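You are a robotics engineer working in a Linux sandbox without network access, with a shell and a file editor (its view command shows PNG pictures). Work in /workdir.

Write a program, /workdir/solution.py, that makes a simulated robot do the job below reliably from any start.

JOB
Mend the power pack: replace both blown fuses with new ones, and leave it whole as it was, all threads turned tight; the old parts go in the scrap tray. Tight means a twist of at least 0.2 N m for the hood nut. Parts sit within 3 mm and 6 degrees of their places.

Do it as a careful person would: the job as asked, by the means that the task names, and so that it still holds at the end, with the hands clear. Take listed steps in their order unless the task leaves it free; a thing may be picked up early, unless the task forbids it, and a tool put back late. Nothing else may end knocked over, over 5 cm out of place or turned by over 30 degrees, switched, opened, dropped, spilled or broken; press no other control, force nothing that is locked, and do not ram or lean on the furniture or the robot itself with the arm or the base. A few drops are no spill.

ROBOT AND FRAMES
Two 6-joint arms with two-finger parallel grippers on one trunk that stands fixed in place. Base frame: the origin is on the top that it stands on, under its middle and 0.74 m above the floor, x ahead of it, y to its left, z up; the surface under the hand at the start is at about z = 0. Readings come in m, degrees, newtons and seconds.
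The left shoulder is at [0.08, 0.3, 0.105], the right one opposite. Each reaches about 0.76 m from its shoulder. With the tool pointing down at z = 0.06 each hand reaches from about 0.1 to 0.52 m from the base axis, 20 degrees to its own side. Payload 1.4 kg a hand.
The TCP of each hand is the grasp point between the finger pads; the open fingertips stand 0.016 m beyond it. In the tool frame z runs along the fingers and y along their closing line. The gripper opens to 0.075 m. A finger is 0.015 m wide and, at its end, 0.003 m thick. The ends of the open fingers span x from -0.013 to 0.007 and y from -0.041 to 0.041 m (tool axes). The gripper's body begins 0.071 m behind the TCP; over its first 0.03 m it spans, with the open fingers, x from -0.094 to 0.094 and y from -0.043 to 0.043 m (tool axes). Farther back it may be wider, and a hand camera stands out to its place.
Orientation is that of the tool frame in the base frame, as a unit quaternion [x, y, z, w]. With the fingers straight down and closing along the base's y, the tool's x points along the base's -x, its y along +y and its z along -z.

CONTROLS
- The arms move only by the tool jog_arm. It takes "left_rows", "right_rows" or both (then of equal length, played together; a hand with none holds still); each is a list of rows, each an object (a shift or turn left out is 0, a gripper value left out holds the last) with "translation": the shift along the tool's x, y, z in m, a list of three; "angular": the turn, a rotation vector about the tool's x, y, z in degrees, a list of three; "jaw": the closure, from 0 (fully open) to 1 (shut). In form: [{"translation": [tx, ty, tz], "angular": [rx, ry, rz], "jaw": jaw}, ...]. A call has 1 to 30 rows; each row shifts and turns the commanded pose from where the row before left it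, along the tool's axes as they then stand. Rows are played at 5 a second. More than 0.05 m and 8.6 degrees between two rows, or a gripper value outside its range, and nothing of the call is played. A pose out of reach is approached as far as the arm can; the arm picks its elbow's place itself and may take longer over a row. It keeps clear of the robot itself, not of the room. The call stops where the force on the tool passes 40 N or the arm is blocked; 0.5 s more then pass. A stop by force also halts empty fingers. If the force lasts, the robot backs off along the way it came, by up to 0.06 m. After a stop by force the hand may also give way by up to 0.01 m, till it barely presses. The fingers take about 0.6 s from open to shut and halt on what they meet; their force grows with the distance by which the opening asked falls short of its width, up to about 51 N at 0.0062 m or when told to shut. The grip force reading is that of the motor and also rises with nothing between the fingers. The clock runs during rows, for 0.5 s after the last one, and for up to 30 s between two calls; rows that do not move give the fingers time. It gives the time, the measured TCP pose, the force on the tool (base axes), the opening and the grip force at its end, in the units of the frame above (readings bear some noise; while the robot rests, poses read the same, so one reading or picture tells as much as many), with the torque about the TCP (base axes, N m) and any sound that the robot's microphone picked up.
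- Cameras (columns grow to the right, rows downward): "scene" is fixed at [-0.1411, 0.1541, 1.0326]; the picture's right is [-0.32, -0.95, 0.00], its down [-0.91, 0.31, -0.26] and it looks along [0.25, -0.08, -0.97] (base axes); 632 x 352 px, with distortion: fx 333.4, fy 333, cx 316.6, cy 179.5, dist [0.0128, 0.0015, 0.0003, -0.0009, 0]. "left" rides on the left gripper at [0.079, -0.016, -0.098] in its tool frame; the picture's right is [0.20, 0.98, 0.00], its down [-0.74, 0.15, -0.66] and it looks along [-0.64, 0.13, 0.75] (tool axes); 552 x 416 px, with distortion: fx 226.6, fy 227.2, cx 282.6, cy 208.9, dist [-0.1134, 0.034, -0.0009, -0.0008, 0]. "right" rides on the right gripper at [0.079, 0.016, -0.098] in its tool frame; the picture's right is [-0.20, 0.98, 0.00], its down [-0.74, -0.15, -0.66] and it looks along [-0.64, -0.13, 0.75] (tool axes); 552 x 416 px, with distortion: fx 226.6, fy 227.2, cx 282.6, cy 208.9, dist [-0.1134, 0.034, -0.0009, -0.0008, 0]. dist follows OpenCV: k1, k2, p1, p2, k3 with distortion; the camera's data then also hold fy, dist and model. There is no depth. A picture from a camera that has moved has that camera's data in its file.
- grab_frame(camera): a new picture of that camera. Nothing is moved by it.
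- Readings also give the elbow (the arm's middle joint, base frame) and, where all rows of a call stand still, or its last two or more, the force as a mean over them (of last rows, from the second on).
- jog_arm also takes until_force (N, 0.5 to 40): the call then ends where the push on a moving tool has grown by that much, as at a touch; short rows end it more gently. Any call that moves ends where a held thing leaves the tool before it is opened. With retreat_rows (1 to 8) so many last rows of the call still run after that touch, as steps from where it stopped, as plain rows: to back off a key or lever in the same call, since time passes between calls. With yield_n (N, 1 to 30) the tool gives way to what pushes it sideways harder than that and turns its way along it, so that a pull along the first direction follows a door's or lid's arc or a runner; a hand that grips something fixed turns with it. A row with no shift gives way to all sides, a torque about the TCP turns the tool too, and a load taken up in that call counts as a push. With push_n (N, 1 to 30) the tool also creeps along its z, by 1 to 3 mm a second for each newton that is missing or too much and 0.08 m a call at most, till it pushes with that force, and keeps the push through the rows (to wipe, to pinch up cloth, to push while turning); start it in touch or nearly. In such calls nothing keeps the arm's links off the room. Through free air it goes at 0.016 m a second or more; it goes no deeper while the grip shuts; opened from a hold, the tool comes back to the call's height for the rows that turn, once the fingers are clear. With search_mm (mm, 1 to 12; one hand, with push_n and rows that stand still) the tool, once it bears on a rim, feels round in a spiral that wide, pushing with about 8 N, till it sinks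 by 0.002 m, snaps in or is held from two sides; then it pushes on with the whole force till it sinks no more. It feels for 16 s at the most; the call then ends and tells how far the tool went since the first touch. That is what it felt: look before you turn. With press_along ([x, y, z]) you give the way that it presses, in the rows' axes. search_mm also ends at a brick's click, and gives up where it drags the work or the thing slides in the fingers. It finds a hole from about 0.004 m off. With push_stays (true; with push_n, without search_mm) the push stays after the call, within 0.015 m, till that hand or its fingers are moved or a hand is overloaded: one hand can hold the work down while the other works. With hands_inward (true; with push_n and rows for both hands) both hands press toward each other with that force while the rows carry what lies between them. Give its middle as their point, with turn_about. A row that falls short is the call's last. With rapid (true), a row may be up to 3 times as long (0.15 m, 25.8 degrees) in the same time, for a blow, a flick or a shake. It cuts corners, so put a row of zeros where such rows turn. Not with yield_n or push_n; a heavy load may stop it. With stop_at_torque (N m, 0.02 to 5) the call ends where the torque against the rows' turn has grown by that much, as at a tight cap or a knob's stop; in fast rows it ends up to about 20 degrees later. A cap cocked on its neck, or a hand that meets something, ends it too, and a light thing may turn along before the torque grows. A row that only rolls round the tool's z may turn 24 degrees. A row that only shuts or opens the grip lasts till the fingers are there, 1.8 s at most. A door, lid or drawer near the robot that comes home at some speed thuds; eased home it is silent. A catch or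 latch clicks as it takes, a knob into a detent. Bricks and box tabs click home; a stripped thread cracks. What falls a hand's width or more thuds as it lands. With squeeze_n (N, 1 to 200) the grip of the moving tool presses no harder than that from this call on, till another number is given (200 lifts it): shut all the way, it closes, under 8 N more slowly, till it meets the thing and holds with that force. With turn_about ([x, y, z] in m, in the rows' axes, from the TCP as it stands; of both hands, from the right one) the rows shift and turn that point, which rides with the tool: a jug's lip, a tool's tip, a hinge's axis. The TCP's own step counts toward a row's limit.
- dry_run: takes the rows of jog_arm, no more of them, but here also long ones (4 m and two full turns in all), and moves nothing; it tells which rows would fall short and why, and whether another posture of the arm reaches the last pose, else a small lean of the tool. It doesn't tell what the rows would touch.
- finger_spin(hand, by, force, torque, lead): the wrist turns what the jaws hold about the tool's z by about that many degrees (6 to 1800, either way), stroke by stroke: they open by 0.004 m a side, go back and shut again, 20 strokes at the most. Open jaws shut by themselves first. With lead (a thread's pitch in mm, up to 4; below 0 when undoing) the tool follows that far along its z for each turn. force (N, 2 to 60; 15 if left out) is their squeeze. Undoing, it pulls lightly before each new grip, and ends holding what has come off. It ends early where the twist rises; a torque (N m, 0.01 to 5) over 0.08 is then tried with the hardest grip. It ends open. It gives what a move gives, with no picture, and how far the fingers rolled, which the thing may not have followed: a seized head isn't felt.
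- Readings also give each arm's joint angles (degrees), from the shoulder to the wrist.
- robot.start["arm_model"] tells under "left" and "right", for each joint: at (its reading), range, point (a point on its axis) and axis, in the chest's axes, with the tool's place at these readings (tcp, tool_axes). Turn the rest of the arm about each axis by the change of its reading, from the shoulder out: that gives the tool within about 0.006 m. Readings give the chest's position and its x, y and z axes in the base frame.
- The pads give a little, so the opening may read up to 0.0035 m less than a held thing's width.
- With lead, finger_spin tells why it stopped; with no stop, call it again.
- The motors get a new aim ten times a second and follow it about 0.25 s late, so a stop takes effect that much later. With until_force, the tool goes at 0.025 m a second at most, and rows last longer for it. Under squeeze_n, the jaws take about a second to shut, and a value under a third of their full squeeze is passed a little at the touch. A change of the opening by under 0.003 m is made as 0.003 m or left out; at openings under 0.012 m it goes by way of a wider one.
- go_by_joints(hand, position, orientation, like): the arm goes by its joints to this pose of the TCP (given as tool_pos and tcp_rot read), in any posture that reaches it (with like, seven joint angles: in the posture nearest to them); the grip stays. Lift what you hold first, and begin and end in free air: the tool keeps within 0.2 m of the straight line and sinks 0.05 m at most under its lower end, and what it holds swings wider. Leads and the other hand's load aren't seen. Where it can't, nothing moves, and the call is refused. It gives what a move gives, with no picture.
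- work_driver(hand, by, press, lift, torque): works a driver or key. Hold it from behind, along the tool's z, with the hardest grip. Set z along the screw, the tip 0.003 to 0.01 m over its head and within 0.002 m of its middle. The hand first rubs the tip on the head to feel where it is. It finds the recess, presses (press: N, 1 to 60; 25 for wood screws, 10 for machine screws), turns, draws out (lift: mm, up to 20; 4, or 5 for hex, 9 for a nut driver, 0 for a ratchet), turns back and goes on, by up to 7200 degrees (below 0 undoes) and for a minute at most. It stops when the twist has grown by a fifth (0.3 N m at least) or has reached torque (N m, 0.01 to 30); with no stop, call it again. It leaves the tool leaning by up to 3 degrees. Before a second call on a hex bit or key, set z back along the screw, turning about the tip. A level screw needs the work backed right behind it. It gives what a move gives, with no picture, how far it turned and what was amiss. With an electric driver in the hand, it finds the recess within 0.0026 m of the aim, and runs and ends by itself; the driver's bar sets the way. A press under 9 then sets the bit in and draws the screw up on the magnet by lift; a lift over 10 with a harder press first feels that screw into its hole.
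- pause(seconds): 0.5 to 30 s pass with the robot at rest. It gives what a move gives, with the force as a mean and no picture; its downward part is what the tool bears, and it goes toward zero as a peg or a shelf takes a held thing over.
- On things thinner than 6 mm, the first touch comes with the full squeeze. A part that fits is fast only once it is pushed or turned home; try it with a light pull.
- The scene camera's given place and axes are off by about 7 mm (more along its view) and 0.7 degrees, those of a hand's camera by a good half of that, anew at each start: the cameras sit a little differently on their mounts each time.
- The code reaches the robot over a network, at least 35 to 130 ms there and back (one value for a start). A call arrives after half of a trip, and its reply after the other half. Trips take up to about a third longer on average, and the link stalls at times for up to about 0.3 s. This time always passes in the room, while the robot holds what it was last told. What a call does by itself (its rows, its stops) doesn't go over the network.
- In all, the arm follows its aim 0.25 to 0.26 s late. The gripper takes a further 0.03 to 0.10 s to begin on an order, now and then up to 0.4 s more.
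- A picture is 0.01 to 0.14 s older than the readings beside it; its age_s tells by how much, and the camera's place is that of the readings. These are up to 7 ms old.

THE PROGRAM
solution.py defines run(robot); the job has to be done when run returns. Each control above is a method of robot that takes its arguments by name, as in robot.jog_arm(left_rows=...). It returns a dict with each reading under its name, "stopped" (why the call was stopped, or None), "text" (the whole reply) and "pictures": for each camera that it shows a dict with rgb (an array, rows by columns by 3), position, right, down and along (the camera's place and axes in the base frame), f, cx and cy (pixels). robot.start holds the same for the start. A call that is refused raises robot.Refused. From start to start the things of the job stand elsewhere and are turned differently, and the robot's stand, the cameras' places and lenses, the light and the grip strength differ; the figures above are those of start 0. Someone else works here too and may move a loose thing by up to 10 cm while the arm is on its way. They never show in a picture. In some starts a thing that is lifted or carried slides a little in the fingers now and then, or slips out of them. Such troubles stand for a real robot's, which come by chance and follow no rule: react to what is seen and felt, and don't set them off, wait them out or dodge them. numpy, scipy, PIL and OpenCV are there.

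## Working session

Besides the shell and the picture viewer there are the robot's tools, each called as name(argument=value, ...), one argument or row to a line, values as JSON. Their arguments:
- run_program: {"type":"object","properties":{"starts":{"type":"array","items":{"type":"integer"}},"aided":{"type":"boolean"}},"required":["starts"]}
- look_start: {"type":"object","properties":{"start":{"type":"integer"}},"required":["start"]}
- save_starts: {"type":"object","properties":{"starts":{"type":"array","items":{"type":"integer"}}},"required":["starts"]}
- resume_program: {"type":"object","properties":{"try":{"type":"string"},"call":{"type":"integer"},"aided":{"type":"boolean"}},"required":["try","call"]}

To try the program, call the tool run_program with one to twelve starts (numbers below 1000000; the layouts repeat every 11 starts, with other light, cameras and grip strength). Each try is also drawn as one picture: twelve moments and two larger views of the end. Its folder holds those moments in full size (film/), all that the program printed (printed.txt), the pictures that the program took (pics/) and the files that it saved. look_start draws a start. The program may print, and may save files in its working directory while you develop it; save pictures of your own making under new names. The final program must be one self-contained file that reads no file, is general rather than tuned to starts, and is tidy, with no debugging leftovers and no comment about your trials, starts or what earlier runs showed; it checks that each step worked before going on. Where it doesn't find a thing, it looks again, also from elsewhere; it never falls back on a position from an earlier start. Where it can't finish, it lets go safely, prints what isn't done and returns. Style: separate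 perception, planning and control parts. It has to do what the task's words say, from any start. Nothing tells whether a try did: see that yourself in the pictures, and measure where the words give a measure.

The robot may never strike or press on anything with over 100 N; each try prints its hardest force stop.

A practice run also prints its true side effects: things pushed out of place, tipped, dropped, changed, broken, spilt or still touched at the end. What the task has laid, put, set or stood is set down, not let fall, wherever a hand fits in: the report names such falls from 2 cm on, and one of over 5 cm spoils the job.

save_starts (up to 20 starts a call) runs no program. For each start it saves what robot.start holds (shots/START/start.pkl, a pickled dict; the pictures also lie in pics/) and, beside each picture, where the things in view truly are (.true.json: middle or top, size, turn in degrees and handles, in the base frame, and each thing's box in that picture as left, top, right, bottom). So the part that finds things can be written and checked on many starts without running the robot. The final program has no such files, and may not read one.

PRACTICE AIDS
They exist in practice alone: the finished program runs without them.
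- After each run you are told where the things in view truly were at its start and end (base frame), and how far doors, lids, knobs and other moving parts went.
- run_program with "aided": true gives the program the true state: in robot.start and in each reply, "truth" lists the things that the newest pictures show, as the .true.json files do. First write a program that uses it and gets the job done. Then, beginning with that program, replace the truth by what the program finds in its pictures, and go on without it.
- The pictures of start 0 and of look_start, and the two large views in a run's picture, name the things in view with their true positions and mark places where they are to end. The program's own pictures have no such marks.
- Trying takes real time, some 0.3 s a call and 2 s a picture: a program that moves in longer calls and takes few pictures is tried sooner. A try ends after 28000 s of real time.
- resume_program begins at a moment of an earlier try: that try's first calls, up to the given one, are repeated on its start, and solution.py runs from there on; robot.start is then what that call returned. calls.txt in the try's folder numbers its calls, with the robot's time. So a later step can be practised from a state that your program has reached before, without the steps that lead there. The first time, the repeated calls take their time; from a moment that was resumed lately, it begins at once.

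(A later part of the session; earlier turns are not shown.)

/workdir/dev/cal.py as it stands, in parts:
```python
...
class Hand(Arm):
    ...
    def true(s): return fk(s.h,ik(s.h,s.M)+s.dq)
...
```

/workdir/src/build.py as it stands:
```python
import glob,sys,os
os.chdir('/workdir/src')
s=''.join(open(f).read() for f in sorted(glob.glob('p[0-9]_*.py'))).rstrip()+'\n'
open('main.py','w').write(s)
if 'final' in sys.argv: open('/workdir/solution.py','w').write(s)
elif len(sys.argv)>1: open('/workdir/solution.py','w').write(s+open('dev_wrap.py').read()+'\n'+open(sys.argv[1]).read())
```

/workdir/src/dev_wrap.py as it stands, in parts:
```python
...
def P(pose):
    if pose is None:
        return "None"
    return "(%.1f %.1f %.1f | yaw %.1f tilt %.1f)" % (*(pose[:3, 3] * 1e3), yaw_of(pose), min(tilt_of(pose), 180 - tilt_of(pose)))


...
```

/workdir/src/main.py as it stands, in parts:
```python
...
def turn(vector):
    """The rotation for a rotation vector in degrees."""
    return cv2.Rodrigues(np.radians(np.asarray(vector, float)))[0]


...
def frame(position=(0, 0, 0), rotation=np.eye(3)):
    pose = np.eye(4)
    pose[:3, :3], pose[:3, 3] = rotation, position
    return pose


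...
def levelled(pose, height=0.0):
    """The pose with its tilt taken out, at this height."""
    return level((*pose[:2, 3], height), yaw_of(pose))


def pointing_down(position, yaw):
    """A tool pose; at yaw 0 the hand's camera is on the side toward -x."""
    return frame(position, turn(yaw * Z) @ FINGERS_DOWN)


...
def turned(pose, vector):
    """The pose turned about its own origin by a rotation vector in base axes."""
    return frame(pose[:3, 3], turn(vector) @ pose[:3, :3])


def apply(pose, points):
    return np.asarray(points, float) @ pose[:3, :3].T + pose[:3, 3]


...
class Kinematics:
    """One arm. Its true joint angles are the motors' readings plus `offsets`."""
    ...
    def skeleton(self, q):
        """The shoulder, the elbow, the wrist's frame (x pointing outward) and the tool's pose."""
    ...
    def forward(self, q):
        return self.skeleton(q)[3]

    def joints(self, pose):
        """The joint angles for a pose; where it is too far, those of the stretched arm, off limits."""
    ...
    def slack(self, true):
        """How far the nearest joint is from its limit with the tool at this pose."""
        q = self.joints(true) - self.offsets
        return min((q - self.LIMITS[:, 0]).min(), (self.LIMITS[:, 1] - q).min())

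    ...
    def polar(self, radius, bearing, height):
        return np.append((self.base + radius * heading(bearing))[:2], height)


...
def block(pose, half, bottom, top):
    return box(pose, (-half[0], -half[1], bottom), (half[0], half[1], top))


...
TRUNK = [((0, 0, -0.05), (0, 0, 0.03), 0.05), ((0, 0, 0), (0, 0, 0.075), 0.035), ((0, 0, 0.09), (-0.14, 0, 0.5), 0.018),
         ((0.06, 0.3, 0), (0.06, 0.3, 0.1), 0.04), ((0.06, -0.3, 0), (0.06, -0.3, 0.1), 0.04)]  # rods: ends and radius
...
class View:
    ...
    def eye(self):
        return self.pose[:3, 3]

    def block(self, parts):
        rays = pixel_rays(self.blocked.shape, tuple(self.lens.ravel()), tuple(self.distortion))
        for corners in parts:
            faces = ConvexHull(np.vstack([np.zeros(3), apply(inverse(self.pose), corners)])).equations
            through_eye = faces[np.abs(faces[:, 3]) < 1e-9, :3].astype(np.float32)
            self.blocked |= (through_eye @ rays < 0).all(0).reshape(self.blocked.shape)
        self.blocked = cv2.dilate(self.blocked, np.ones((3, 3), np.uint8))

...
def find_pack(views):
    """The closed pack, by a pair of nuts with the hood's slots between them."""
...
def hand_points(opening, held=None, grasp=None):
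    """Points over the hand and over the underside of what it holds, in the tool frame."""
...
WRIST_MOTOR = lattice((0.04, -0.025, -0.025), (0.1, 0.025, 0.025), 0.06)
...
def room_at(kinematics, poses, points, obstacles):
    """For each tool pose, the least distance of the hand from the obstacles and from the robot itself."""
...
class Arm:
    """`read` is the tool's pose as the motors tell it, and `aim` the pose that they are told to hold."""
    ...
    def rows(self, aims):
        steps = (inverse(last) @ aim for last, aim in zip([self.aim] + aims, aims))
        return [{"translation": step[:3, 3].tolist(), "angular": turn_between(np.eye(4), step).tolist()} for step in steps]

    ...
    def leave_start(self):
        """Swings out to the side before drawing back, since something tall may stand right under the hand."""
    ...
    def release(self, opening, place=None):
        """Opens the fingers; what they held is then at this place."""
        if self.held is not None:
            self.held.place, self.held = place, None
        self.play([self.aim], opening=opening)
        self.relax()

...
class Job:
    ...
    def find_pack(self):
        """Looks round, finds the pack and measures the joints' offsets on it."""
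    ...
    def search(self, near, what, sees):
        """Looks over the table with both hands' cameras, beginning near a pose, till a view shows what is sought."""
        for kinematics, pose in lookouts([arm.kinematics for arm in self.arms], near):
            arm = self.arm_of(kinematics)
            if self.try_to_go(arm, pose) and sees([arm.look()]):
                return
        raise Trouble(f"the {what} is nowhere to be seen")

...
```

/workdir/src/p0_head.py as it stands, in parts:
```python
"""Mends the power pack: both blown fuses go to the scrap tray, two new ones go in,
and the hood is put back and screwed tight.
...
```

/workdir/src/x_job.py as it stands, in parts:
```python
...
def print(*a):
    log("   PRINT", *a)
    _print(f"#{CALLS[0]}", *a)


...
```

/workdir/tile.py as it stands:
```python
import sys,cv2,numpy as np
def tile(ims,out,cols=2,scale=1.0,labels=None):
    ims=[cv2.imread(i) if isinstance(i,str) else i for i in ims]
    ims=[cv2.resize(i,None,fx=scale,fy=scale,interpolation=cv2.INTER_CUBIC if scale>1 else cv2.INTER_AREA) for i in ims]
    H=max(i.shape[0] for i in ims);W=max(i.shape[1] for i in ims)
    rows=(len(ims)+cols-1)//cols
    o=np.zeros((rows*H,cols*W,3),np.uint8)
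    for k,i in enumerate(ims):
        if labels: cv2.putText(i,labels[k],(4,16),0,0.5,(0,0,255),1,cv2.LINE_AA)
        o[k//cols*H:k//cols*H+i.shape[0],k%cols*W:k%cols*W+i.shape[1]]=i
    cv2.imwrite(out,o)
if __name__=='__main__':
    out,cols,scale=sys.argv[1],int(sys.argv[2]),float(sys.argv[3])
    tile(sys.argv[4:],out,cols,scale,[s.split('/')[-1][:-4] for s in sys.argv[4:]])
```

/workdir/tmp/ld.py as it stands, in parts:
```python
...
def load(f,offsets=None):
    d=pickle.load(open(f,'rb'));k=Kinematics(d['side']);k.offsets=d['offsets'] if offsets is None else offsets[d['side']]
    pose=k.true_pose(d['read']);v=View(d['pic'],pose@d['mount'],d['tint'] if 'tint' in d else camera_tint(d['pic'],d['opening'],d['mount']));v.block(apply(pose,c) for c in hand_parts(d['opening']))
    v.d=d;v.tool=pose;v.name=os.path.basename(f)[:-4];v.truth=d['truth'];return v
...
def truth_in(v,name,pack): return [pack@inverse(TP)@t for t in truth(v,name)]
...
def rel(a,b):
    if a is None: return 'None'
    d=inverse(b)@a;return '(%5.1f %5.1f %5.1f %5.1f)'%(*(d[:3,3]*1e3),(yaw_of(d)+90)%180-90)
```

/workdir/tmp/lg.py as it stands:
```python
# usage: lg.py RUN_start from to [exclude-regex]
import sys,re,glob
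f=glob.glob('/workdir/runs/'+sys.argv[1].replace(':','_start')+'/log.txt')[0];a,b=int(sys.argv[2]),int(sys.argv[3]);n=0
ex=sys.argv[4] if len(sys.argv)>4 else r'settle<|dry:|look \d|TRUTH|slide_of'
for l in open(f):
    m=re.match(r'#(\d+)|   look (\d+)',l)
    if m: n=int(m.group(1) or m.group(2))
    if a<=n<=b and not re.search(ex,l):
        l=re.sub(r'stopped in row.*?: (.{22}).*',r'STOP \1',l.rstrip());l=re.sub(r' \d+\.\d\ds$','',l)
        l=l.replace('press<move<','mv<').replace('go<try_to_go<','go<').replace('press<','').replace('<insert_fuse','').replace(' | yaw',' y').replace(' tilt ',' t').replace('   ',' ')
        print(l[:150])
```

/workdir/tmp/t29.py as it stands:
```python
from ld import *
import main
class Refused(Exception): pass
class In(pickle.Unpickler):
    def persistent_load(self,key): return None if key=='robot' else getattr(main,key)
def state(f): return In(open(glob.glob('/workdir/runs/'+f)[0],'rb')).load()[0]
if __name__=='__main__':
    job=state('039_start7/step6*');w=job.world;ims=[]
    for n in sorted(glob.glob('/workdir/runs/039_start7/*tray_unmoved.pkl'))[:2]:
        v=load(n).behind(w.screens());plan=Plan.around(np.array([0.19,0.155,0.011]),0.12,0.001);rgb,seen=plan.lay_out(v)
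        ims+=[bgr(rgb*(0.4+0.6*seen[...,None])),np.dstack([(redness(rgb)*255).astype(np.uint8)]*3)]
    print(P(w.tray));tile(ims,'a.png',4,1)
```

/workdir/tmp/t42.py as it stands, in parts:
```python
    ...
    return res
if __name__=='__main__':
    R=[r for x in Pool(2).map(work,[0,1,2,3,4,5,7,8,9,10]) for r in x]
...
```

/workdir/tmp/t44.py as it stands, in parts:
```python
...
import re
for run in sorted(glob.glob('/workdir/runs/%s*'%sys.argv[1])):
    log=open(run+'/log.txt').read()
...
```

```bash
cd /workdir/tmp; python3 lg.py 040:9 283 420 'settle<|look \d|slide_of|find_board|TRUTH' | cut -c1-190 | head -60
```

```text
#283 l push_in 3 (106.3 -28.3 81.2 y-89 t1.9) lag 0.9 5.1 -3.5 / 0.1 Fz -0.9 Tz -0.03 w8.5 g52
#284 l push_in 7 (106.8 -29.1 75.2 y-89 t2.2) lag 0.3 1.6 -21.9 / 0.0 Fz 10.8 Tz -0.06 w8.5 g52  snap
#285 l push_in 3 (106.3 -29.6 76.0 y-89 t0.9) lag 0.8 -1.6 -2.3 / 0.1 Fz -1.1 Tz -0.09 w8.5 g52
 push_in -> True
#286 l release<fit_fuse 1 (107.2 -30.1 75.1 y-89 t0.6) lag -0.1 -1.1 -1.4 / 0.1 Fz 0.5 Tz -0.02 w20.5 g0
#287 l mv<back_off 3 (107.6 -30.1 98.8 y-89 t0.9) lag -0.2 0.2 1.3 / 0.0 Fz -0.1 Tz 0.01 w20.5 g0
===== 9 fit the second new fuse call 288
#291 l go<approach 34 (-50.3 123.1 67.7 y121 t10.1) lag 0.2 0.9 -2.5 / -0.1 Fz 1.3 Tz -0.04 w23.5 g0
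 approach -> ('left', Grasp(width=0.01, gap=0.007, yaw=180, lean=-10, roll=0))
 sees new fuse True table (-50.7 113.9 5.0 y -60.0 t0.0)
#293 l mv<close_in 4 (-52.9 115.2 41.7 y120 t10.2) lag 0.7 1.3 -1.2 / -0.3 Fz 0.6 Tz 0.05 w23.5 g0
 sees new fuse True table (-50.1 114.7 5.0 y -60.3 t0.0)
#296 l mv<close_in 2 (-50.0 114.2 26.3 y120 t10.2) lag -0.3 0.9 -0.4 / -0.3 Fz 0.7 Tz 0.03 w23.5 g0
 sees new fuse True table (-50.1 115.1 5.0 y -60.0 t0.0)
#299 l touch<pick_up 5 (-49.0 115.4 21.4 y120 t9.8) lag -0.7 -1.6 -12.5 / 0.2 Fz 0.6 Tz 0.03 w23.5 g0 STOP the force on the tool 
#300 l touch<pick_up 4 (-48.7 116.0 21.4 y120 t9.8) lag -1.0 -2.2 -12.4 / 0.3 Fz -0.2 Tz 0.0 w23.5 g0 STOP the force on the tool 
#301 l touch<pick_up 4 (-48.6 116.4 21.3 y120 t9.8) lag -1.1 -2.6 -12.3 / 0.3 Fz -0.3 Tz -0.03 w23.5 g0 STOP the force on the tool 
 touch -> 5.3
#302 l grip<take_hold<pick_up 1 (-49.2 115.6 21.5 y120 t9.8) lag 0.6 0.8 -0.3 / -0.2 Fz 0.4 Tz -0.01 w8.8 g51
 best_fit new fuse moved [1. 0. 0.] 0.56
#304 l mv<back_off 5 (-51.5 120.9 59.1 y120 t9.9) lag -1.0 0.8 1.7 / -0.4 Fz -1.2 Tz -0.01 w8.8 g52
#306 l go<set_down 12 (-48.3 94.2 65.4 y-150 t9.7) lag 0.1 1.1 -0.0 / -0.1 Fz 0.5 Tz 0.01 w8.8 g52
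#307 l mv<set_down 3 (-41.8 98.4 29.5 y-150 t9.3) lag 1.0 1.1 -1.5 / -0.2 Fz 1.1 Tz 0.01 w8.8 g52
#308 l touch<set_down 5 (-41.8 98.7 21.1 y-150 t9.5) lag 0.9 0.6 -12.1 / -0.2 Fz -0.3 Tz -0.01 w8.8 g52 STOP the force on the tool 
#309 l touch<set_down 4 (-41.0 99.9 21.1 y-150 t10.1) lag -0.0 -0.6 -11.9 / -0.0 Fz 1.9 Tz -0.01 w8.8 g52 STOP the force on the tool 
#310 l touch<set_down 3 (-40.7 100.3 21.8 y-150 t10.1) lag -0.3 -1.0 -12.6 / -0.0 Fz -0.8 Tz 0.01 w8.8 g52 STOP the force on the tool 
 touch -> 5.6
#311 l release<set_down<park 1 (-41.7 99.3 21.0 y-150 t9.7) lag 1.0 1.1 0.7 / 0.0 Fz 1.1 Tz 0.01 w20.7 g0
#312 l mv<back_off 5 (-49.1 92.3 67.3 y-150 t9.8) lag 0.3 2.5 3.0 / -0.1 Fz -0.8 Tz -0.03 w20.8 g0
 sees new fuse True table (-41.3 99.1 5.0 y 30.2 t0.0)
#315 l go<approach 2 (-41.8 97.5 65.9 y-150 t0.2) lag 2.3 2.5 -0.3 / -0.2 Fz 0.7 Tz 0.04 w23.8 g0
 approach -> ('left', Grasp(width=0.01, gap=0.007, yaw=180, lean=0, roll=0))
 sees new fuse True table (-41.7 97.8 5.0 y 30.6 t0.0)
#317 l mv<close_in 4 (-41.0 99.1 42.9 y-149 t0.4) lag 1.1 -0.5 -2.4 / 0.0 Fz 0.7 Tz 0.05 w23.8 g0
 sees new fuse True table (-41.8 97.9 5.0 y 30.3 t0.0)
#320 l mv<close_in 2 (-40.6 98.3 26.1 y-149 t0.2) lag 0.5 0.5 -0.6 / -0.3 Fz 0.4 Tz 0.0 w23.8 g0
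 sees new fuse True table (-42.5 98.1 5.0 y 30.6 t0.0)
#322 l touch<pick_up 5 (-40.5 99.5 19.8 y-149 t0.1) lag -0.4 -0.5 -11.3 / 0.0 Fz 0.5 Tz 0.01 w23.8 g0 STOP the force on the tool 
#323 l touch<pick_up 3 (-40.2 100.1 19.8 y-149 t0.1) lag -0.7 -1.1 -11.3 / 0.0 Fz -0.2 Tz -0.01 w23.8 g0 STOP the force on the tool 
#324 l touch<pick_up 3 (-39.7 100.6 19.9 y-149 t0.3) lag -1.2 -1.5 -11.3 / -0.1 Fz 0.6 Tz -0.01 w23.8 g0 STOP the force on the tool 
 touch -> 4.3
#325 l grip<take_hold<pick_up 1 (-40.7 99.3 19.6 y-149 t0.1) lag 1.0 1.2 0.2 / -0.0 Fz 1.0 Tz 0.0 w8.6 g52
 best_fit new fuse moved [ 1.3 -0. 0. ] 0.60
#327 l mv<back_off 4 (-41.4 98.9 57.6 y-149 t0.2) lag 0.8 0.5 2.0 / 0.0 Fz -1.0 Tz 0.0 w8.6 g52
 PRINT Trying to fit the second new fuse: the left hand finds no way to the pack.
#328 l stop_pressing<get_clear<attempt 1 (-42.3 97.6 57.2 y-149 t0.7) lag 1.0 1.3 0.3 / -0.0 Fz -0.2 Tz -0.01 w8.6 g52
#329 l mv<get_clear 8 (-41.6 98.0 118.9 y-149 t0.7) lag -0.7 -0.3 1.3 / 0.0 Fz -1.3 Tz -0.03 w8.6 g52
#330 r stop_pressing<get_clear<attempt 1 (254.5 -351.9 163.3 y-14 t4.5) lag -0.6 0.0 -1.8 / -0.5 Fz 0.2 Tz -0.02 w75.0 g0
 PRINT Trying to fit the second new fuse: the left hand finds no way to the pack.
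#331 l stop_pressing<get_clear<attempt 1 (-41.0 97.1 118.8 y-149 t0.9) lag -0.6 0.9 0.1 / -0.2 Fz 1.1 Tz 0.01 w8.8 g52
#332 l mv<get_clear 6 (-41.4 98.0 120.8 y-149 t0.6) lag 0.8 -0.3 39.2 / 0.2 Fz -1.1 Tz 0.01 w8.8 g52
#333 r stop_pressing<get_clear<attempt 1 (254.6 -352.1 164.4 y-14 t4.6) lag -0.1 0.2 -1.1 / -0.5 Fz 0.4 Tz -0.05 w75.0 g0
 PRINT Trying to fit the second new fuse: the left hand finds no way to the pack.
 PRINT FAILED 9 fit the second new fuse
```

```bash
cd /workdir/src; grep -h "dry:" ../runs/0[34]*/log.txt | sort | uniq -c | sort -rn | head -12; cat > x_dry.py <<'E'
def run(robot):
    import random
    arms = [Arm(robot, side) for side in ("left", "right")]
    for arm in arms:
        arm.leave_start()
        arm.release(0.024)
    rng = np.random.default_rng(1)
    out = []
    for i in range(900):
        arm = arms[i % 6 == 5]
        k = arm.kinematics
        s = k.sign

        def sample_pose(far):
            while True:
                bearing = rng.uniform(60, 150) if far else rng.uniform(-20, 150)
                radius = rng.uniform(0.12, 0.34) if far else rng.uniform(0.06, 0.2)
                pose = pointing_down(k.polar(radius, -s * bearing, rng.uniform(0.015, 0.17)), -s * (bearing + rng.uniform(-115, 115)))
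                pose = turned(pose, rng.choice([0, 1]) * rng.normal(size=3) * [20, 20, 0])
                if k.slack(pose) > 2:
                    return pose
        stops = [arm.aim, sample_pose(False), sample_pose(i % 3 > 0)]
        qs = [k.joints(p) for p in stops]
        qs = np.vstack([np.linspace(qs[0], qs[1], 13)[1:], np.linspace(qs[1], qs[2], 19)[1:]])
        try:
            text = robot.dry_run(**{f"{arm.side}_rows": arm.rows([k.forward(q) for q in qs])})["text"]
        except robot.Refused as e:
            text = "REFUSED " + str(e)
        out.append((arm.side, qs, text))
        if i % 50 == 49:
            pickle.dump(out, open("dry.p", "wb"))
    for o in out[:8]:
        print(o[2][:420])
E
python3 build.py x_dry.py
```

```text
      2    dry: right hand would fall short: row 8, 9, 10 (row 8: the arm would meet the robot's body; short by 0.003 m and 1.0 degrees; no clear posture reaches the last pose from here)
      2    dry: right hand would fall short: row 8, 9 (row 8: the arm would meet the robot's body; short by 0.028 m and 5.0 degrees; no clear posture reaches the last pose from here)
      2    dry: right hand would fall short: row 3, 4, 5, 6, 7 (row 3: the arm would meet the robot's body; short by 0.003 m and 0.0 degrees; no clear posture reaches the last pose from here)
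      2    dry: right hand would fall short: row 3, 4, 5, 6 (row 3: the arm would meet the robot's body; short by 0.023 m and 4.0 degrees; no clear posture reaches the last pose from here)
      2    dry: right hand would fall short: row 27 (row 27: the arm would meet the robot's body; short by 0.042 m and 3.0 deg
      2    dry: right hand would fall short: row 14, 15, 16, 17 (row 14: the arm would meet the robot's body; short by 0.022 m
      2    dry: right hand would fall short: row 14, 15, 16, 17 (row 14: the arm would meet the robot's body; short by 0.02 m 
      2    dry: right hand would fall short: row 13 (row 13: the arm would meet the robot's body; short by 0.022 m and 0.0 deg
      2    dry: right hand would fall short: row 12, 13 (row 12: the arm would meet the robot's body; short by 0.007 m and 1.0
      2    dry: right hand would fall short: row 12 (row 12: the arm would meet the robot's body; short by 0.022 m and 0.0 deg
      2    dry: right hand would fall short: row 11, 12, 13 (row 11: the arm would meet the robot's body; short by 0.029 m and 3.0 degrees; no clear posture reaches the last pose from here)
      2    dry: right hand would fall short: row 11, 12 (row 11: the arm would meet the robot's body; short by 0.013 m and 3.0
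```

run_program(
  starts=[9],
  aided=true,
)

```text
start 9: the program crashed; ended at 1 s after 1 calls; force stops 0; side effects: none; picture: runs/042_start9/film.png
truly, at the start (base frame, m): power pack hood middle [0.135, -0.06, 0.082], turned -90.0 degrees; new fuse middle [-0.024, 0.161, 0.005], turned 96.0 degrees; new fuse middle [-0.045, 0.121, 0.005], turned -61.0 degrees; hood nut middle [0.135, 0.012, 0.097], turned -90.0 degrees; hood nut middle [0.135, -0.132, 0.097], turned -90.0 degrees; scrap tray top [0.19, 0.155, 0.004], turned -90.0 degrees; power pack leaflet middle [0.416, -0.146, 0.133], turned -85.0 degrees; scrap tray middle [0.19, 0.155, 0.011], turned -90.0 degrees; power pack chassis middle [0.135, -0.06, 0.051], turned -90.0 degrees; nail brush middle [0.46, 0.62, 0.137], turned -10.0 degrees; fuse rest middle [0.063, 0.155, 0.011], turned -86.0 degrees; safety goggles middle [0.3, 0.66, 0.157], turned -75.0 degrees; cross screwdriver middle [0.62, 0.64, 0.135], turned -70.0 degrees
truly, at the end (base frame, m): power pack hood middle [0.135, -0.06, 0.082], turned -90.0 degrees; new fuse middle [-0.024, 0.161, 0.005], turned 96.0 degrees; new fuse middle [-0.045, 0.121, 0.005], turned -61.0 degrees; hood nut middle [0.135, 0.012, 0.097], turned -90.0 degrees; hood nut middle [0.135, -0.132, 0.097], turned -90.0 degrees; scrap tray top [0.19, 0.155, 0.004], turned -90.0 degrees; power pack leaflet middle [0.416, -0.146, 0.133], turned -85.0 degrees; scrap tray middle [0.19, 0.155, 0.011], turned -90.0 degrees; power pack chassis middle [0.135, -0.06, 0.051], turned -90.0 degrees; nail brush middle [0.46, 0.62, 0.137], turned -10.0 degrees; fuse rest middle [0.063, 0.155, 0.011], turned -86.0 degrees; safety goggles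 middle [0.3, 0.66, 0.157], turned -75.0 degrees; cross screwdriver middle [0.62, 0.64, 0.135], turned -70.0 degrees
Traceback (most recent call last):
  File "solution.py", line 2100, in run
    arm.leave_start()
    ~~~~~~~~~~~~~~~^^
  File "solution.py", line 1301, in leave_start
    self.release(0.02)
    ~~~~~~~~~~~~^^^^^^
  File "solution.py", line 1338, in release
    self.play([self.aim], opening=opening)
    ~~~~~~~~~^^^^^^^^^^^^^^^^^^^^^^^^^^^^^
  File "solution.py", line 2041, in play
    "/ %.1f" % turn_between(self.read, aims[-1])[2], "Fz", r[s + "_force"][2], "Tz", r[s + "_ft_torque"][2], "w%.1f g%.0f" % (self.opening * 1e3, r[s + "_grasp_force"]),
                                                           ~^^^^^^^^^^^^^^
TypeError: 'function' object is not subscriptable
```

```bash
cd /workdir/src; sed -i 's|    import random|    robot = Proxy(robot); STEP_START[0] = 1e9|' x_dry.py; python3 build.py x_dry.py
```

```text
(no output)
```

run_program(
  starts=[9],
  aided=true,
)

```text
start 9: the program ran to its end; ended at 149 s after 908 calls; force stops 0; side effects: none; picture: runs/043_start9/film.png
truly, at the start (base frame, m): power pack hood middle [0.135, -0.06, 0.082], turned -90.0 degrees; new fuse middle [-0.024, 0.161, 0.005], turned 96.0 degrees; new fuse middle [-0.045, 0.121, 0.005], turned -61.0 degrees; hood nut middle [0.135, 0.012, 0.097], turned -90.0 degrees; hood nut middle [0.135, -0.132, 0.097], turned -90.0 degrees; scrap tray top [0.19, 0.155, 0.004], turned -90.0 degrees; power pack leaflet middle [0.416, -0.146, 0.133], turned -85.0 degrees; scrap tray middle [0.19, 0.155, 0.011], turned -90.0 degrees; power pack chassis middle [0.135, -0.06, 0.051], turned -90.0 degrees; nail brush middle [0.46, 0.62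, 0.137], turned -10.0 degrees; fuse rest middle [0.063, 0.155, 0.011], turned -86.0 degrees; safety goggles middle [0.3, 0.66, 0.157], turned -75.0 degrees; cross screwdriver middle [0.62, 0.64, 0.135], turned -70.0 degrees
truly, at the end (base frame, m): power pack hood middle [0.135, -0.06, 0.082], turned -90.0 degrees; new fuse middle [-0.024, 0.161, 0.005], turned 96.0 degrees; new fuse middle [-0.045, 0.121, 0.005], turned -61.0 degrees; hood nut middle [0.135, 0.012, 0.097], turned -90.0 degrees; hood nut middle [0.135, -0.132, 0.097], turned -90.0 degrees; scrap tray top [0.19, 0.155, 0.004], turned -90.0 degrees; scrap tray middle [0.19, 0.155, 0.011], turned -90.0 degrees; power pack leaflet middle [0.416, -0.146, 0.133], turned -85.0 degrees; safety goggles middle [0.3, 0.66, 0.157], turned -75.0 degrees; fuse rest middle [0.063, 0.155, 0.011], turned -86.0 degrees; nail brush middle [0.46, 0.62, 0.137], turned -10.0 degrees; power pack chassis middle [0.135, -0.06, 0.051], turned -90.0 degrees
left hand would fall short: row 20, 21, 22, 23, 24, 25, 26, 27, 28, 29, 30 (row 20: the arm would meet the robot's body; short by 0.004 m and 4.0 degrees; no clear posture reaches the last pose from here)
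left hand would fall short: row 9, 10, 11, 12, 13, 14, 15, 16, 17, 18, 19, 20, 21, 22, 23, 24, 25, 26, 27, 28, 29 (row 9: the arm would meet the robot's body; short by 0.009 m and 3.0 degrees; another posture of the arm reaches the last pose)
every row is in reach
left hand would fall short: row 24, 25, 26, 27, 28, 29, 30 (row 24: the arm would meet the robot's body; short by 0.007 m and 8.0 degrees; no clear posture reaches the last pose from here; it does with the tool turned by [0.0, 11.0, -11.0] degrees about the base axes)
every row is in reach
right hand would fall short: row 10, 11, 12, 13, 14, 15, 16, 17, 18, 19, 20, 21, 22, 23, 24, 25, 26, 27, 28, 29, 30 (row 10: the arm would meet the robot's body; short by 0.024 m and 8.0 degrees; another posture of the arm reaches the last pose)
every row is in reach
left hand would fall short: row 26, 27, 28, 29, 30 (row 26: the arm would meet the robot's body; short by 0.014 m and 5.0 degrees; no clear posture reaches the last pose from here)
```

```bash
cd /workdir/tmp; cat > t48.py <<'E'
from ld import *
import re,collections
D=pickle.load(open('/workdir/runs/043_start9/dry.p','rb'))
why=collections.Counter();S=[]
for side,qs,text in D:
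    m=re.search(r'row ([\d, ]+) \(row (\d+): ([^;]*); short by ([\d.]+) m and ([\d.]+)',text)
    if not m: why[text[:25]]+=1;first=99 if 'every' in text else 0;short=[]
    else: why[m.group(3)]+=1;first=int(m.group(2));short=list(map(int,m.group(1).split(',')))
    if not first: continue
    for i,q in enumerate(qs,1):
        if i not in short: S.append((side,q,0,i==first-1))
        elif i==first and 'body' in m.group(3): S.append((side,q,1,True))
print(why);pickle.dump(S,open('self.p','wb'))
K={s:Kinematics(s) for s in('left','right')};pts=hand_points(0.024);far=[block(frame((5,5,5)),(.1,.1),0,.1)]
r=np.array([room_at(K[s],[K[s].forward(q)],pts,far)[0] for s,q,_,_ in S]);y=np.array([e[2] for e in S])
bins=np.arange(-0.05,0.06,0.005);print(bins[:-1]*1e3);print(np.histogram(r[y==0],bins)[0]);print(np.histogram(r[y==1],bins)[0],(r[y==1]>0.055).sum())
E
python3 t48.py
```

```text
Counter({"the arm would meet the robot's body": 614, 'every row is in reach': 286})
[-50. -45. -40. -35. -30. -25. -20. -15. -10.  -5.  -0.   5.  10.  15.  20.  25.  30.  35.  40.  45.  50.]
[   0    3   34   71   90  123  143  234  389  564  741  841  924 1055 1204 1285 1334 1482 1654 1901 2002]
[  0   0   4   9  13  43  98 116 116  72  70  24  10  11  12   7   5   2   1   0   1] 0
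```

```bash
cd /workdir/tmp; cat > t49.py <<'E'
from ld import *
S=pickle.load(open('self.p','rb'));K=Kinematics('left')
# mirror right to left: same joint values
y=np.array([e[2] for e in S]);Q=np.array([e[1] for e in S]);side=np.array([e[0]=='right' for e in S])
sk=[K.skeleton(q) for q in Q]
sh=np.array([s[0] for s in sk]);el=np.array([s[1] for s in sk]);W=np.array([s[2] for s in sk]);T=np.array([s[3] for s in sk])
pickle.dump((y,Q,side,sh,el,W,T,np.array([e[3] for e in S])),open('self2.p','wb'))
pts=np.vstack([hand_points(0.024)]);out=[]
rods=TRUNK
for i in np.where(y==1)[0]:
    cloud=np.vstack([apply(T[i],pts),apply(W[i],WRIST_MOTOR)]);best=(9,)
    for j,(a,b,r) in enumerate(TRUNK+[(sh[i],el[i],0.035)]):
        o,rod=cloud-a,np.subtract(b,a);t=np.clip(o@rod/(rod@rod),0,1);d=np.linalg.norm(o-t[:,None]*rod,axis=1)-r
        k=d.argmin()
        if d[k]<best[0]: best=(d[k],j,k,cloud[k])
    out.append(best)
import collections
def part(k): 
    if k>=len(pts): return 'motor'
    p=pts[k];return 'finger' if p[2]>-0.051 else 'slide' if p[2]>-0.06 else 'body' if p[2]>-0.08 else 'camera' if p[0]>0.05 else 'wrist'
C=collections.defaultdict(list)
for d,j,k,c in out: C[(j,part(k))].append(d*1e3)
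for k,v in sorted(C.items()): print(k,len(v),np.percentile(v,[10,50,90,100]).round(0))
E
python3 t49.py
```

```text
(0, 'body') 2 [-9. -5. -2. -1.]
(0, 'finger') 7 [-15.  -9.   1.   3.]
(0, 'motor') 2 [-25. -23. -20. -20.]
(0, 'slide') 1 [-15. -15. -15. -15.]
(1, 'body') 5 [-18.  -7.  -2.  -1.]
(1, 'camera') 1 [-3. -3. -3. -3.]
(1, 'finger') 9 [-19. -10.  -1.  -1.]
(1, 'slide') 9 [-8. -3. -0.  1.]
(2, 'body') 43 [-13.  -4.   2.  14.]
(2, 'camera') 6 [-11.  -7.  -4.  -4.]
(2, 'finger') 3 [-15. -13.  -4.  -2.]
(2, 'motor') 122 [-13.  -6.   3.  31.]
(2, 'slide') 35 [-15.  -8.  -1.   1.]
(2, 'wrist') 3 [-5.  7. 26. 31.]
(3, 'finger') 2 [24. 34. 43. 45.]
(5, 'body') 35 [ 3. 12. 35. 41.]
(5, 'camera') 254 [-17.  -4.  10.  35.]
(5, 'finger') 73 [ 3.  9. 24. 56.]
(5, 'slide') 1 [10. 10. 10. 10.]
(5, 'wrist') 1 [28. 28. 28. 28.]
```

```bash
cd /workdir/tmp; cat > t50.py <<'E'
from ld import *
y,Q,side,sh,el,W,T,edge_=pickle.load(open('self2.p','rb'))
N=len(y);base=np.array([0.06,0.3,0.105])
B=np.tile(np.eye(4),(N,1,1));U=np.array([frame(sh[i],turn(-Q[i,0]*Z)@turn(Q[i,1]*Y)) for i in range(N)]);H=np.array([frame(base,turn(-Q[i,0]*Z)) for i in range(N)])
balls=[('T',p) for p in [(0,0.012,0.005,.008),(0,-.012,0.005,.008),(-.015,.018,-.03,.015),(-.015,-.018,-.03,.015),(-.08,.025,-.07,.018),(-.08,-.025,-.07,.018),(-.005,.025,-.07,.018),(-.005,-.025,-.07,.018),(-.044,0,-.1,.035),(.085,-.03,-.11,.02),(.085,0,-.11,.02),(.04,-.01,-.1,.02),(-.044,0,-.17,.035)]]+[('W',p) for p in [(.08,0,0,.035),(.045,0,0,.035),(0,0,.074,.035),(0.08,0,0.02,0.025)]]
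rods=[('B',(0,0,-.05,0,0,.03,.05)),('B',(0,0,0,0,0,.075,.035)),('B',(0,0,.09,-.14,0,.5,.018)),('B',(.06,.3,0,.06,.3,.07,.045)),('U',(0,0,0,0,0,.264,.03)),('U',(0,-.03,0,0,.03,0,.035)),('H',(0,0,-.04,0.02,0,-.02,.035))]
F={'T':T,'W':W,'B':B,'U':U,'H':H}
def dist(Pb,Pr,idx,grad=False):
    c=np.stack([F[f][idx,:3,:3]@p[:3]+F[f][idx,:3,3] for (f,_),p in zip(balls,Pb)],1)
    a=np.stack([F[f][idx,:3,:3]@p[:3]+F[f][idx,:3,3] for (f,_),p in zip(rods,Pr)],1);b=np.stack([F[f][idx,:3,:3]@p[3:6]+F[f][idx,:3,3] for (f,_),p in zip(rods,Pr)],1)
    o=c[:,:,None]-a[:,None];rod=(b-a)[:,None];t=np.clip((o*rod).sum(-1)/(rod*rod).sum(-1),0,1);v=o-t[...,None]*rod;n=np.linalg.norm(v,axis=-1)
    d=n-Pb[None,:,3,None]-Pr[None,None,:,6]
    return (d,v/n[...,None],t) if grad else d
def fit(Pb,Pr,iters=900):
    P0=(Pb.copy(),Pr.copy());m=[0,0];vv=[0,0]
    for it in range(iters):
        if it%100==0: dm=dist(Pb,Pr,np.arange(N)).min((1,2));idx=np.where((y==1)|(dm<0.015))[0]
        d,u,t=dist(Pb,Pr,idx,True);s=max(0.0007,0.004*(1-it/600));dm=d.min((1,2),keepdims=True);w=np.exp(-(d-dm)/s);w/=w.sum((1,2),keepdims=True);dm=dm[:,0,0]
        sg=np.where(y[idx]==1,1,-1);g=sg/(1+np.exp(-np.clip(sg*dm/0.0015,-30,30)))*np.where(y[idx]==1,2,1);G=g[:,None,None]*w
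        gb=np.zeros_like(Pb);gr=np.zeros_like(Pr);gc=(G[...,None]*u).sum(2);ga=-((G*(1-t))[...,None]*u).sum(1);ge=-((G*t)[...,None]*u).sum(1)
        for k,(f,_) in enumerate(balls): gb[k,:3]=np.einsum('nij,ni->j',F[f][idx,:3,:3],gc[:,k])
        for k,(f,_) in enumerate(rods): gr[k,:3]=np.einsum('nij,ni->j',F[f][idx,:3,:3],ga[:,k]);gr[k,3:6]=np.einsum('nij,ni->j',F[f][idx,:3,:3],ge[:,k])
        gb[:,3]=-G.sum((0,2));gr[:,6]=-G.sum((0,1))
        for i,(p,gg) in enumerate(((Pb,gb),(Pr,gr))):
            gg=gg+20*(p-P0[i]);m[i]=0.9*m[i]+0.1*gg;vv[i]=0.99*vv[i]+0.01*gg**2;p-=0.0005*(1-it/iters)*m[i]/(np.sqrt(vv[i]/(1-0.99**(it+1)))+1e-3)
        for k in range(3): Pr[k,[1,4]]=0
    return Pb,Pr
def report(Pb,Pr):
    d=dist(Pb,Pr,np.arange(N));dm=d.min((1,2));bins=np.arange(-0.02,0.0201,0.0025);c=lambda a:np.histogram(np.clip(a,-.0199,.0199),bins)[0]
    print(bins[:-1]*1e3);print(c(dm[y==0]));print(c(dm[y==1]));print('right',c(dm[(y==0)&side]),c(dm[(y==1)&side]))
    h=d[y==1].reshape((y==1).sum(),-1).argmin(1)
    for k,((f,_),p) in enumerate(zip(balls,Pb)): print(f,(p*1e3).round(),(h//len(rods)==k).sum())
    for k,((f,_),p) in enumerate(zip(rods,Pr)): print(f,(p*1e3).round(),(h%len(rods)==k).sum())
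if __name__=='__main__':
    Pb,Pr=fit(np.array([p for _,p in balls],float),np.array([p for _,p in rods],float));report(Pb,Pr)
E
time python3 t50.py
```

```text
[-20.  -17.5 -15.  -12.5 -10.   -7.5  -5.   -2.5  -0.    2.5   5.    7.5  10.   12.5  15.   17.5]
[    4     4     6     9    16    48    75   190   315   395   431   434   469   480   461 17246]
[ 13  10  22  33  57  78  79 123 103  50  28  11   1   3   2   1]
right [   0    0    2    1    3    8    9   32   51   55   60   64   82   62   57 2895] [ 2  4  3  5 11 20 14 18 17  6  3  1  0  1  0  0]
T [ 7. 16. -6.  7.] 51
T [ -4. -19.   5.   2.] 24
T [  0.  38. -44.   5.] 54
T [ -3. -22. -30.   6.] 41
T [-77.  29. -55.  22.] 33
T [-89. -35. -67.  13.] 50
T [ -2.  15. -70.  -5.] 0
T [-33. -51. -74.   7.] 18
T [ -60.    2. -100.   13.] 1
T [ 85. -37. -95.   8.] 72
T [ 84. -11. -83.  10.] 130
T [  39.  -36. -107.    3.] 4
T [ -22.  -22. -162.   24.] 1
W [84. 19.  6. 22.] 56
W [ 38. -18.   7.  16.] 9
W [ 5. 21. 92. 33.] 3
W [ 87. -13.  -9.  15.] 67
B [ -0.   0. -50.  -4.   0.  24.  43.] 5
B [ 10.   0.   1.  -1.   0. 112.  19.] 43
B [   5.    0.   92. -131.    0.  503.    9.] 196
B [ 57. 191.  66. 125. 225.  32.   6.] 63
U [ 42. -14. -19.  -7.  20. 261.   5.] 164
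U [ 22.  27. -13.  31.  13. -34.   8.] 54
H [12. 41. 56. 68. -3. 13.  4.] 89
real	1m1.385s
user	0m59.687s
sys	0m1.798s
```

```bash
cd /workdir/tmp; cat > t51.py <<'E'
# moves of loose things that the hand didn't make
from ld import *
for run in sorted(r for p in sys.argv[1:] for r in glob.glob('/workdir/runs/%s*'%p)):
    last={};out=[];held=False
    for f in sorted(glob.glob(run+'/[0-9]*.pkl'),key=lambda f:int(os.path.basename(f).split('_')[0])):
        d=pickle.load(open(f,'rb'));now={}
        if not d['truth']: continue
        for t in d['truth']:
            if 'centre' in t and t['name'] in('new fuse','hood nut','scrap tray','blown fuse','fuse rest','power pack hood','power pack chassis','power pack leaflet'): now.setdefault(t['name'],[]).append(np.array(t['centre']+[t['yaw']/1e3]))
        for n,ps in now.items():
            if len(ps)<(2 if n in('new fuse','hood nut','blown fuse') else 1): continue
            if n in last and not (d['held'] and n.endswith(d['held'])):
                a=[p for p in ps if min(np.linalg.norm((p-q)[:3]) for q in last[n])>0.0035];b=[q for q in last[n] if min(np.linalg.norm((p-q)[:3]) for p in ps)>0.0035]
                if a and b and abs(a[0][2]-b[0][2])<0.02 and np.linalg.norm((a[0]-b[0])[:2])<0.12: out.append('%s %s %s->%s'%(os.path.basename(f)[:-4],n.replace('power pack ',''),(b[0]*1e3).round().astype(int),(a[0]*1e3).round().astype(int)))
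            last[n]=ps
    print(run[14:],*out,sep='\n    ')
E
python3 t51.py 040 039 038
```

```text
038_start6
    287_r_look_at_pack new fuse [107 -86  74  90]->[107 -89  61  90]
    325_r_close_in new fuse [  0 200   5 114]->[ 10 249   5 114]
    332_l_search new fuse [ 10 249   5 114]->[ 13 292   5 107]
039_start4
039_start7
040_start0
    290_r_set_down new fuse [ 125 -190    5  124]->[ 206 -238    5 -120]
040_start1
040_start10
    240_l_set_down blown fuse [190 182   9 -90]->[190 187   9 -91]
    240_l_set_down scrap tray [190 155  11 -90]->[190 160  11 -90]
    313_l_look_at_pack new fuse [107 -34  75  89]->[107 -31  61  89]
    345_l_set_down new fuse [ -35   80    5 -162]->[78 80  5  0]
    487_r_close_in hood nut [135  11 116 -38]->[135  12  97 -64]
040_start2
040_start3
040_start4
040_start5
    380_l_look_at_pack new fuse [106 -35  74  89]->[107 -31  61  90]
    447_l_look_at_pack new fuse [107 -93  76 -90]->[106 -89  61 -90]
    564_r_close_in hood nut [137  13 116 -37]->[135  12  97 -63]
040_start7
    274_r_look_at_pack new fuse [106 -86  74  90]->[107 -90  61  90]
    427_r_close_in hood nut [136  12 114 -36]->[135  12  97 -57]
040_start8
    244_l_set_down scrap tray [190 155  11 -90]->[190 159  11 -90]
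040_start9
    288_l_look_at_pack new fuse [108 -34  75  90]->[107 -31  61  90]
    313_l_set_down new fuse [-44 121   5 -61]->[-38 104   5  29]
```

```bash
cd /workdir/tmp; python3 lg.py 040:10 208 241 'settle<|look \d|slide_of|find_board|dry' | cut -c1-330; for s in 0 1 3 4 5 7 8; do grep "TRUTH" ../runs/040_start$s/log.txt | grep -o "scraptray\[[^]]*\]" | uniq | tr '\n' ' '; echo; done
```

```text
#209 l grip<pull<pull_fuse 1 (111.2 -27.8 72.8 y-90 t0.5) lag -0.7 0.6 -0.3 / -0.1 Fz 1.4 Tz -0.01 w9.0 g50
#210 l pull<pull_fuse 6 (112.6 -27.9 97.7 y-90 t0.6) lag -1.1 -0.1 3.4 / -0.0 Fz 1.5 Tz 0.05 w9.0 g50  pop
#212 l go<set_down 16 (191.6 188.2 72.3 y-90 t0.1) lag -1.1 0.4 -2.7 / 0.2 Fz 0.5 Tz 0.05 w9.0 g50
 fit_shape tray moved [-3.9 -3.1  0. ] 0.69
 sees_tray -> True
#214 l mv<set_down 3 (190.9 187.9 32.4 y-90 t0.1) lag -0.4 0.8 -0.8 / 0.2 Fz 0.6 Tz 0.0 w9.0 g50
#215 l touch<set_down 5 (190.9 188.0 20.1 y-90 t0.2) lag -0.4 0.5 -7.5 / 0.4 Fz 1.1 Tz 0.0 w9.0 g50 STOP the force on the tool 
 touch -> 0.5
#216 l release<set_down<scrap_fuse 1 (191.0 188.6 19.3 y-90 t0.3) lag -0.1 -0.6 0.8 / -0.5 Fz 0.7 Tz 0.02 w20.7 g0
#217 l mv<back_off 5 (190.7 189.3 67.7 y-90 t0.3) lag 0.4 -0.9 1.6 / -0.0 Fz 0.0 Tz 0.05 w20.7 g0
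 sees blown fuse True tray (191.4 183.1 9.0 y 89.8 t0.0)
 TRUTH hood[232, -459, 36]179.0/0 orangerelay[168, -91, 67]-91.0/0 newfuse[90, 81, 5]167.0/0 newfuse[-34, 80, 5]-161.0/87 hoodnut[282, 315, 7]6.0/0 ho
===== 7 put the second blown fuse in the tray call 218
#220 l go<hover 15 (112.8 -85.4 103.2 y-90 t0.5) lag -2.0 -0.4 -1.1 / -0.3 Fz -1.7 Tz 0.0 w20.7 g0
#222 l mv<pull_fuse 3 (112.6 -85.8 86.1 y-90 t0.2) lag -1.4 0.0 -0.1 / -0.4 Fz 0.3 Tz 0.03 w20.7 g0
#226 l mv<look_at_pack 1 (110.7 -86.5 102.4 y-90 t0.5) lag 0.1 0.2 -0.7 / -0.0 Fz -2.2 Tz 0.0 w20.7 g0
#228 l mv<pull 6 (110.7 -87.1 74.1 y-90 t0.2) lag 0.1 1.2 -0.9 / -0.1 Fz 0.6 Tz -0.03 w20.7 g0
#230 l grip<pull<pull_fuse 1 (111.2 -85.0 71.9 y-90 t0.1) lag -0.3 0.1 0.6 / -0.2 Fz -0.2 Tz 0.0 w9.0 g50
#231 l pull<pull_fuse 6 (111.3 -85.5 98.4 y-90 t0.4) lag -0.5 -0.3 2.8 / -0.1 Fz -0.5 Tz 0.0 w9.0 g50  pop
#233 l go<set_down 18 (189.8 135.2 71.6 y0 t0.6) lag -0.4 -0.2 -2.0 / 0.2 Fz 0.4 Tz 0.01 w9.0 g50
 fit_shape tray moved [-0.9 -4.5  0. ] 0.34
 sees_tray -> True
#235 l mv<set_down 3 (190.1 134.7 32.0 y0 t0.3) lag -0.7 0.3 -0.4 / 0.1 Fz 1.5 Tz -0.01 w9.0 g50
#236 l touch<set_down 5 (189.9 134.3 18.4 y1 t0.4) lag -0.4 0.7 -5.8 / -0.0 Fz 4.2 Tz 0.01 w9.0 g50
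#237 l stop_pressing<touch<set_down 1 (189.9 134.5 18.8 y1 t0.3) lag 0.0 -0.2 -0.4 / 0.0 Fz 1.0 Tz -0.01 w9.0 g50
 touch -> -1.2
#238 l release<set_down<scrap_fuse 1 (189.8 134.4 18.9 y1 t0.4) lag 0.1 -0.1 -0.5 / -0.0 Fz 0.8 Tz 0.03 w20.7 g0
#239 l mv<back_off 6 (189.0 135.5 68.0 y1 t0.1) lag 0.5 -0.9 0.9 / 0.0 Fz -1.2 Tz -0.03 w20.7 g0
 sees blown fuse True tray (193.1 140.0 9.0 y -179.5 t0.0)
 TRUTH hood[232, -459, 36]179.0/0 orangerelay[168, -91, 67]-91.0/0 newfuse[90, 81, 5]167.0/0 newfuse[-34, 80, 5]-161.0/87 hoodnut[282, 315, 7]6.0/0 ho
===== 8 fit the first new fuse call 240
scraptray[190, 155, 11] 
scraptray[190, 155, 11] scraptray[190, 158, 11] 
scraptray[190, 155, 11] 
scraptray[190, 155, 11] 
scraptray[190, 155, 11] 
scraptray[190, 155, 11] scraptray[193, 155, 11] 
scraptray[190, 155, 11] scraptray[190, 159, 11] 
```

```bash
cd /workdir/tmp; cat > t52.py <<'E'
from ld import *
for run in sorted(r for p in sys.argv[1:] for r in glob.glob('/workdir/runs/%s*'%p)):
    last=None;prev=''
    for f in sorted(glob.glob(run+'/[0-9]*.pkl'),key=lambda f:int(os.path.basename(f).split('_')[0])):
        d=pickle.load(open(f,'rb'))
        for t in d['truth'] or []:
            if 'leaflet' in t['name'] and 'centre' in t:
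                now=t['centre']+[t['yaw']]
                if last is None or now!=last: print(run[14:],prev,os.path.basename(f)[:-4],now)
                last=now;prev=os.path.basename(f)[:3]
E
python3 t52.py 040_start1 040_start4 040_start5;  python3 - <<'E'
import pickle
for s in (1,4,5):
    import glob,json
    f=glob.glob(f'/workdir/shots/{s}/pics/*scene.true.json')[0]
    print([ (t['centre'],t['yaw']) for t in json.load(open(f)) if 'leaflet' in t['name'] and 'centre' in t] if isinstance(json.load(open(f)),list) else list(json.load(open(f)).keys()))
E
```

```text
040_start1  011_l_find_pack [0.4, -0.181, 0.133, -105.0]
040_start1 190 197_r_set_down [0.402, -0.181, 0.133, -104.0]
040_start10  009_l_find_pack [0.375, -0.04, 0.133, -93.0]
040_start4  009_l_find_pack [0.411, -0.056, 0.133, -98.0]
040_start4 189 198_r_set_down [0.414, -0.057, 0.133, -97.0]
040_start5  009_l_find_pack [0.433, -0.06, 0.133, -75.0]
040_start5 047 052_l_find_pack [0.434, -0.063, 0.133, -75.0]
['time_s', 'things']
['time_s', 'things']
['time_s', 'things']
```

```bash
cd /workdir/tmp; python3 lg.py 040:4 186 198 'settle<|slide_of|find_board|TRUTH' | cut -c1-200; python3 lg.py 040:5 38 53 'settle<|slide_of|find_board|TRUTH' | cut -c1-200; python3 - <<'E'
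from t29 import *
for s in (0,1,2,3,4,5,7,8,9,10):
    job=state(f'040_start{s}/step5*');w=job.world
    v=load(sorted(glob.glob(f'/workdir/runs/040_start{s}/0*find_pack.pkl'))[0]);t=truth_in(v,'power pack leaflet',w.pack)
    print(s,P(w.leaflet),rel(w.leaflet,levelled(t[0])@frame((0,-0.096,0))) if t else None)
E
```

```text
#186 r grip<take_hold<remove_hood 1 (132.8 -63.7 113.5 y88 t11.9) lag 0.1 -0.7 -1.2 / 0.2 Fz -0.2 Tz 0.02 w13.6 g59
 look 187_r_take_hold
 find_hood -> (132.5 -60.9 0.3 y 88.4 t0.2)
#188 r mv<remove_hood 10 (132.8 -64.6 173.9 y88 t11.3) lag -0.0 0.9 2.8 / 0.0 Fz -2.9 Tz 0.0 w13.6 g59
 look 189_r_remove_hood
 find_hood -> (132.2 -63.1 60.6 y 88.3 t0.8)
#191 r go<set_down 21 (224.4 -478.9 115.1 y-0 t11.4) lag 2.2 -1.2 1.2 / 0.1 Fz 0.1 Tz -0.03 w13.6 g59
#192 r mv<set_down 3 (237.0 -478.2 77.0 y-0 t11.8) lag -0.0 -1.9 2.3 / -0.1 Fz -0.2 Tz 0.04 w13.6 g59
#193 r touch<set_down 5 (234.2 -478.2 74.4 y-0 t11.1) lag 3.1 -2.1 -13.9 / 0.1 Fz -1.2 Tz -0.04 w13.6 g59 STOP the force on the tool 
#194 r touch<set_down 4 (231.7 -477.5 74.3 y-1 t10.6) lag 5.5 -2.7 -13.7 / 0.5 Fz -0.8 Tz -0.02 w13.6 g59 STOP the force on the tool 
#195 r touch<set_down 4 (230.7 -477.1 73.9 y-1 t10.6) lag 6.5 -3.1 -13.2 / 0.5 Fz -1.6 Tz 0.03 w13.6 g59 STOP the force on the tool 
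 touch -> 6.6
#196 r release<set_down<park 1 (233.0 -478.3 74.1 y-0 t11.6) lag -2.2 1.2 -0.5 / -0.3 Fz 0.8 Tz -0.01 w25.5 g0
#197 r mv<back_off 6 (224.6 -479.5 121.2 y0 t11.7) lag -1.7 1.0 1.9 / -0.4 Fz -2.8 Tz -0.04 w25.5 g0
 look 198_r_set_down
 find_hood -> (229.7 -479.3 -48.0 y -0.9 t1.8)
 sees hood True table (229.7 -479.3 -46.0 y -0.9 t0.0)
 look 038_r_find_pack
 find_hood -> (139.9 -91.6 -1.6 y 90.3 t5.0)
#40 r go<find_pack 4 (141.6 -124.0 160.0 y130 t4.1) lag -1.6 -3.6 0.0 / -0.1 Fz -0.7 Tz 0.0 w74.9 g0
 look 041_r_find_pack
 find_hood -> (145.1 -92.9 -6.9 y 90.3 t4.9)
#43 r go<find_pack 10 (141.8 -164.2 161.0 y60 t4.3) lag -1.6 0.6 -1.0 / -0.3 Fz 1.0 Tz 0.03 w74.9 g0
 look 044_r_find_pack
 find_hood -> (133.7 -89.3 -6.8 y 90.3 t5.3)
#46 r go<find_pack 8 (140.4 -129.5 159.7 y0 t3.8) lag -0.4 1.9 0.3 / -0.0 Fz 0.8 Tz 0.04 w74.9 g0
 look 047_r_find_pack
 find_hood -> (129.9 -85.3 -4.9 y 90.4 t5.4)
#49 r go<withdraw<try_to_go 10 (253.8 -352.7 160.2 y-15 t0.3) lag -0.6 0.9 -0.2 / 0.2 Fz -0.2 Tz -0.05 w74.9 g0
#51 l go<find_pack 22 (140.1 -56.7 160.4 y-142 t8.2) lag -0.4 1.1 -0.4 / -0.3 Fz -2.9 Tz 0.01 w74.9 g0
 look 052_l_find_pack
 find_hood -> (131.1 -80.5 8.4 y 88.1 t3.3)
0 (340.0 9.0 0.0 | yaw -108.0 tilt 0.0) (  2.8   4.7   0.0  -0.9)
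1 (319.0 -153.0 0.0 | yaw -104.0 tilt 0.0) ( -0.6   3.8   0.0   0.1)
2 (358.0 -99.0 0.0 | yaw -88.0 tilt 0.0) (  6.1   3.3   0.0  -0.2)
3 (352.0 -96.0 0.0 | yaw -86.0 tilt 0.0) ( -1.0   3.9   0.0  -0.5)
4 (319.0 -42.0 0.0 | yaw -100.0 tilt 0.0) ( -6.6   2.3   0.0  -0.6)
5 (355.0 -75.0 0.0 | yaw -72.0 tilt 0.0) (  5.5   3.3   0.0  -0.0)
7 (328.0 -153.0 0.0 | yaw -82.0 tilt 0.0) (  7.6   2.3   0.0  -1.1)
8 (331.0 -48.0 0.0 | yaw -90.0 tilt 0.0) (  8.5   3.1   0.0   0.0)
9 (325.0 -150.0 0.0 | yaw -84.0 tilt 0.0) ( -0.8   1.8   0.0  -0.1)
10 (289.0 -21.0 0.0 | yaw -94.0 tilt 0.0) (-11.6   4.7   0.0  -1.5)
```

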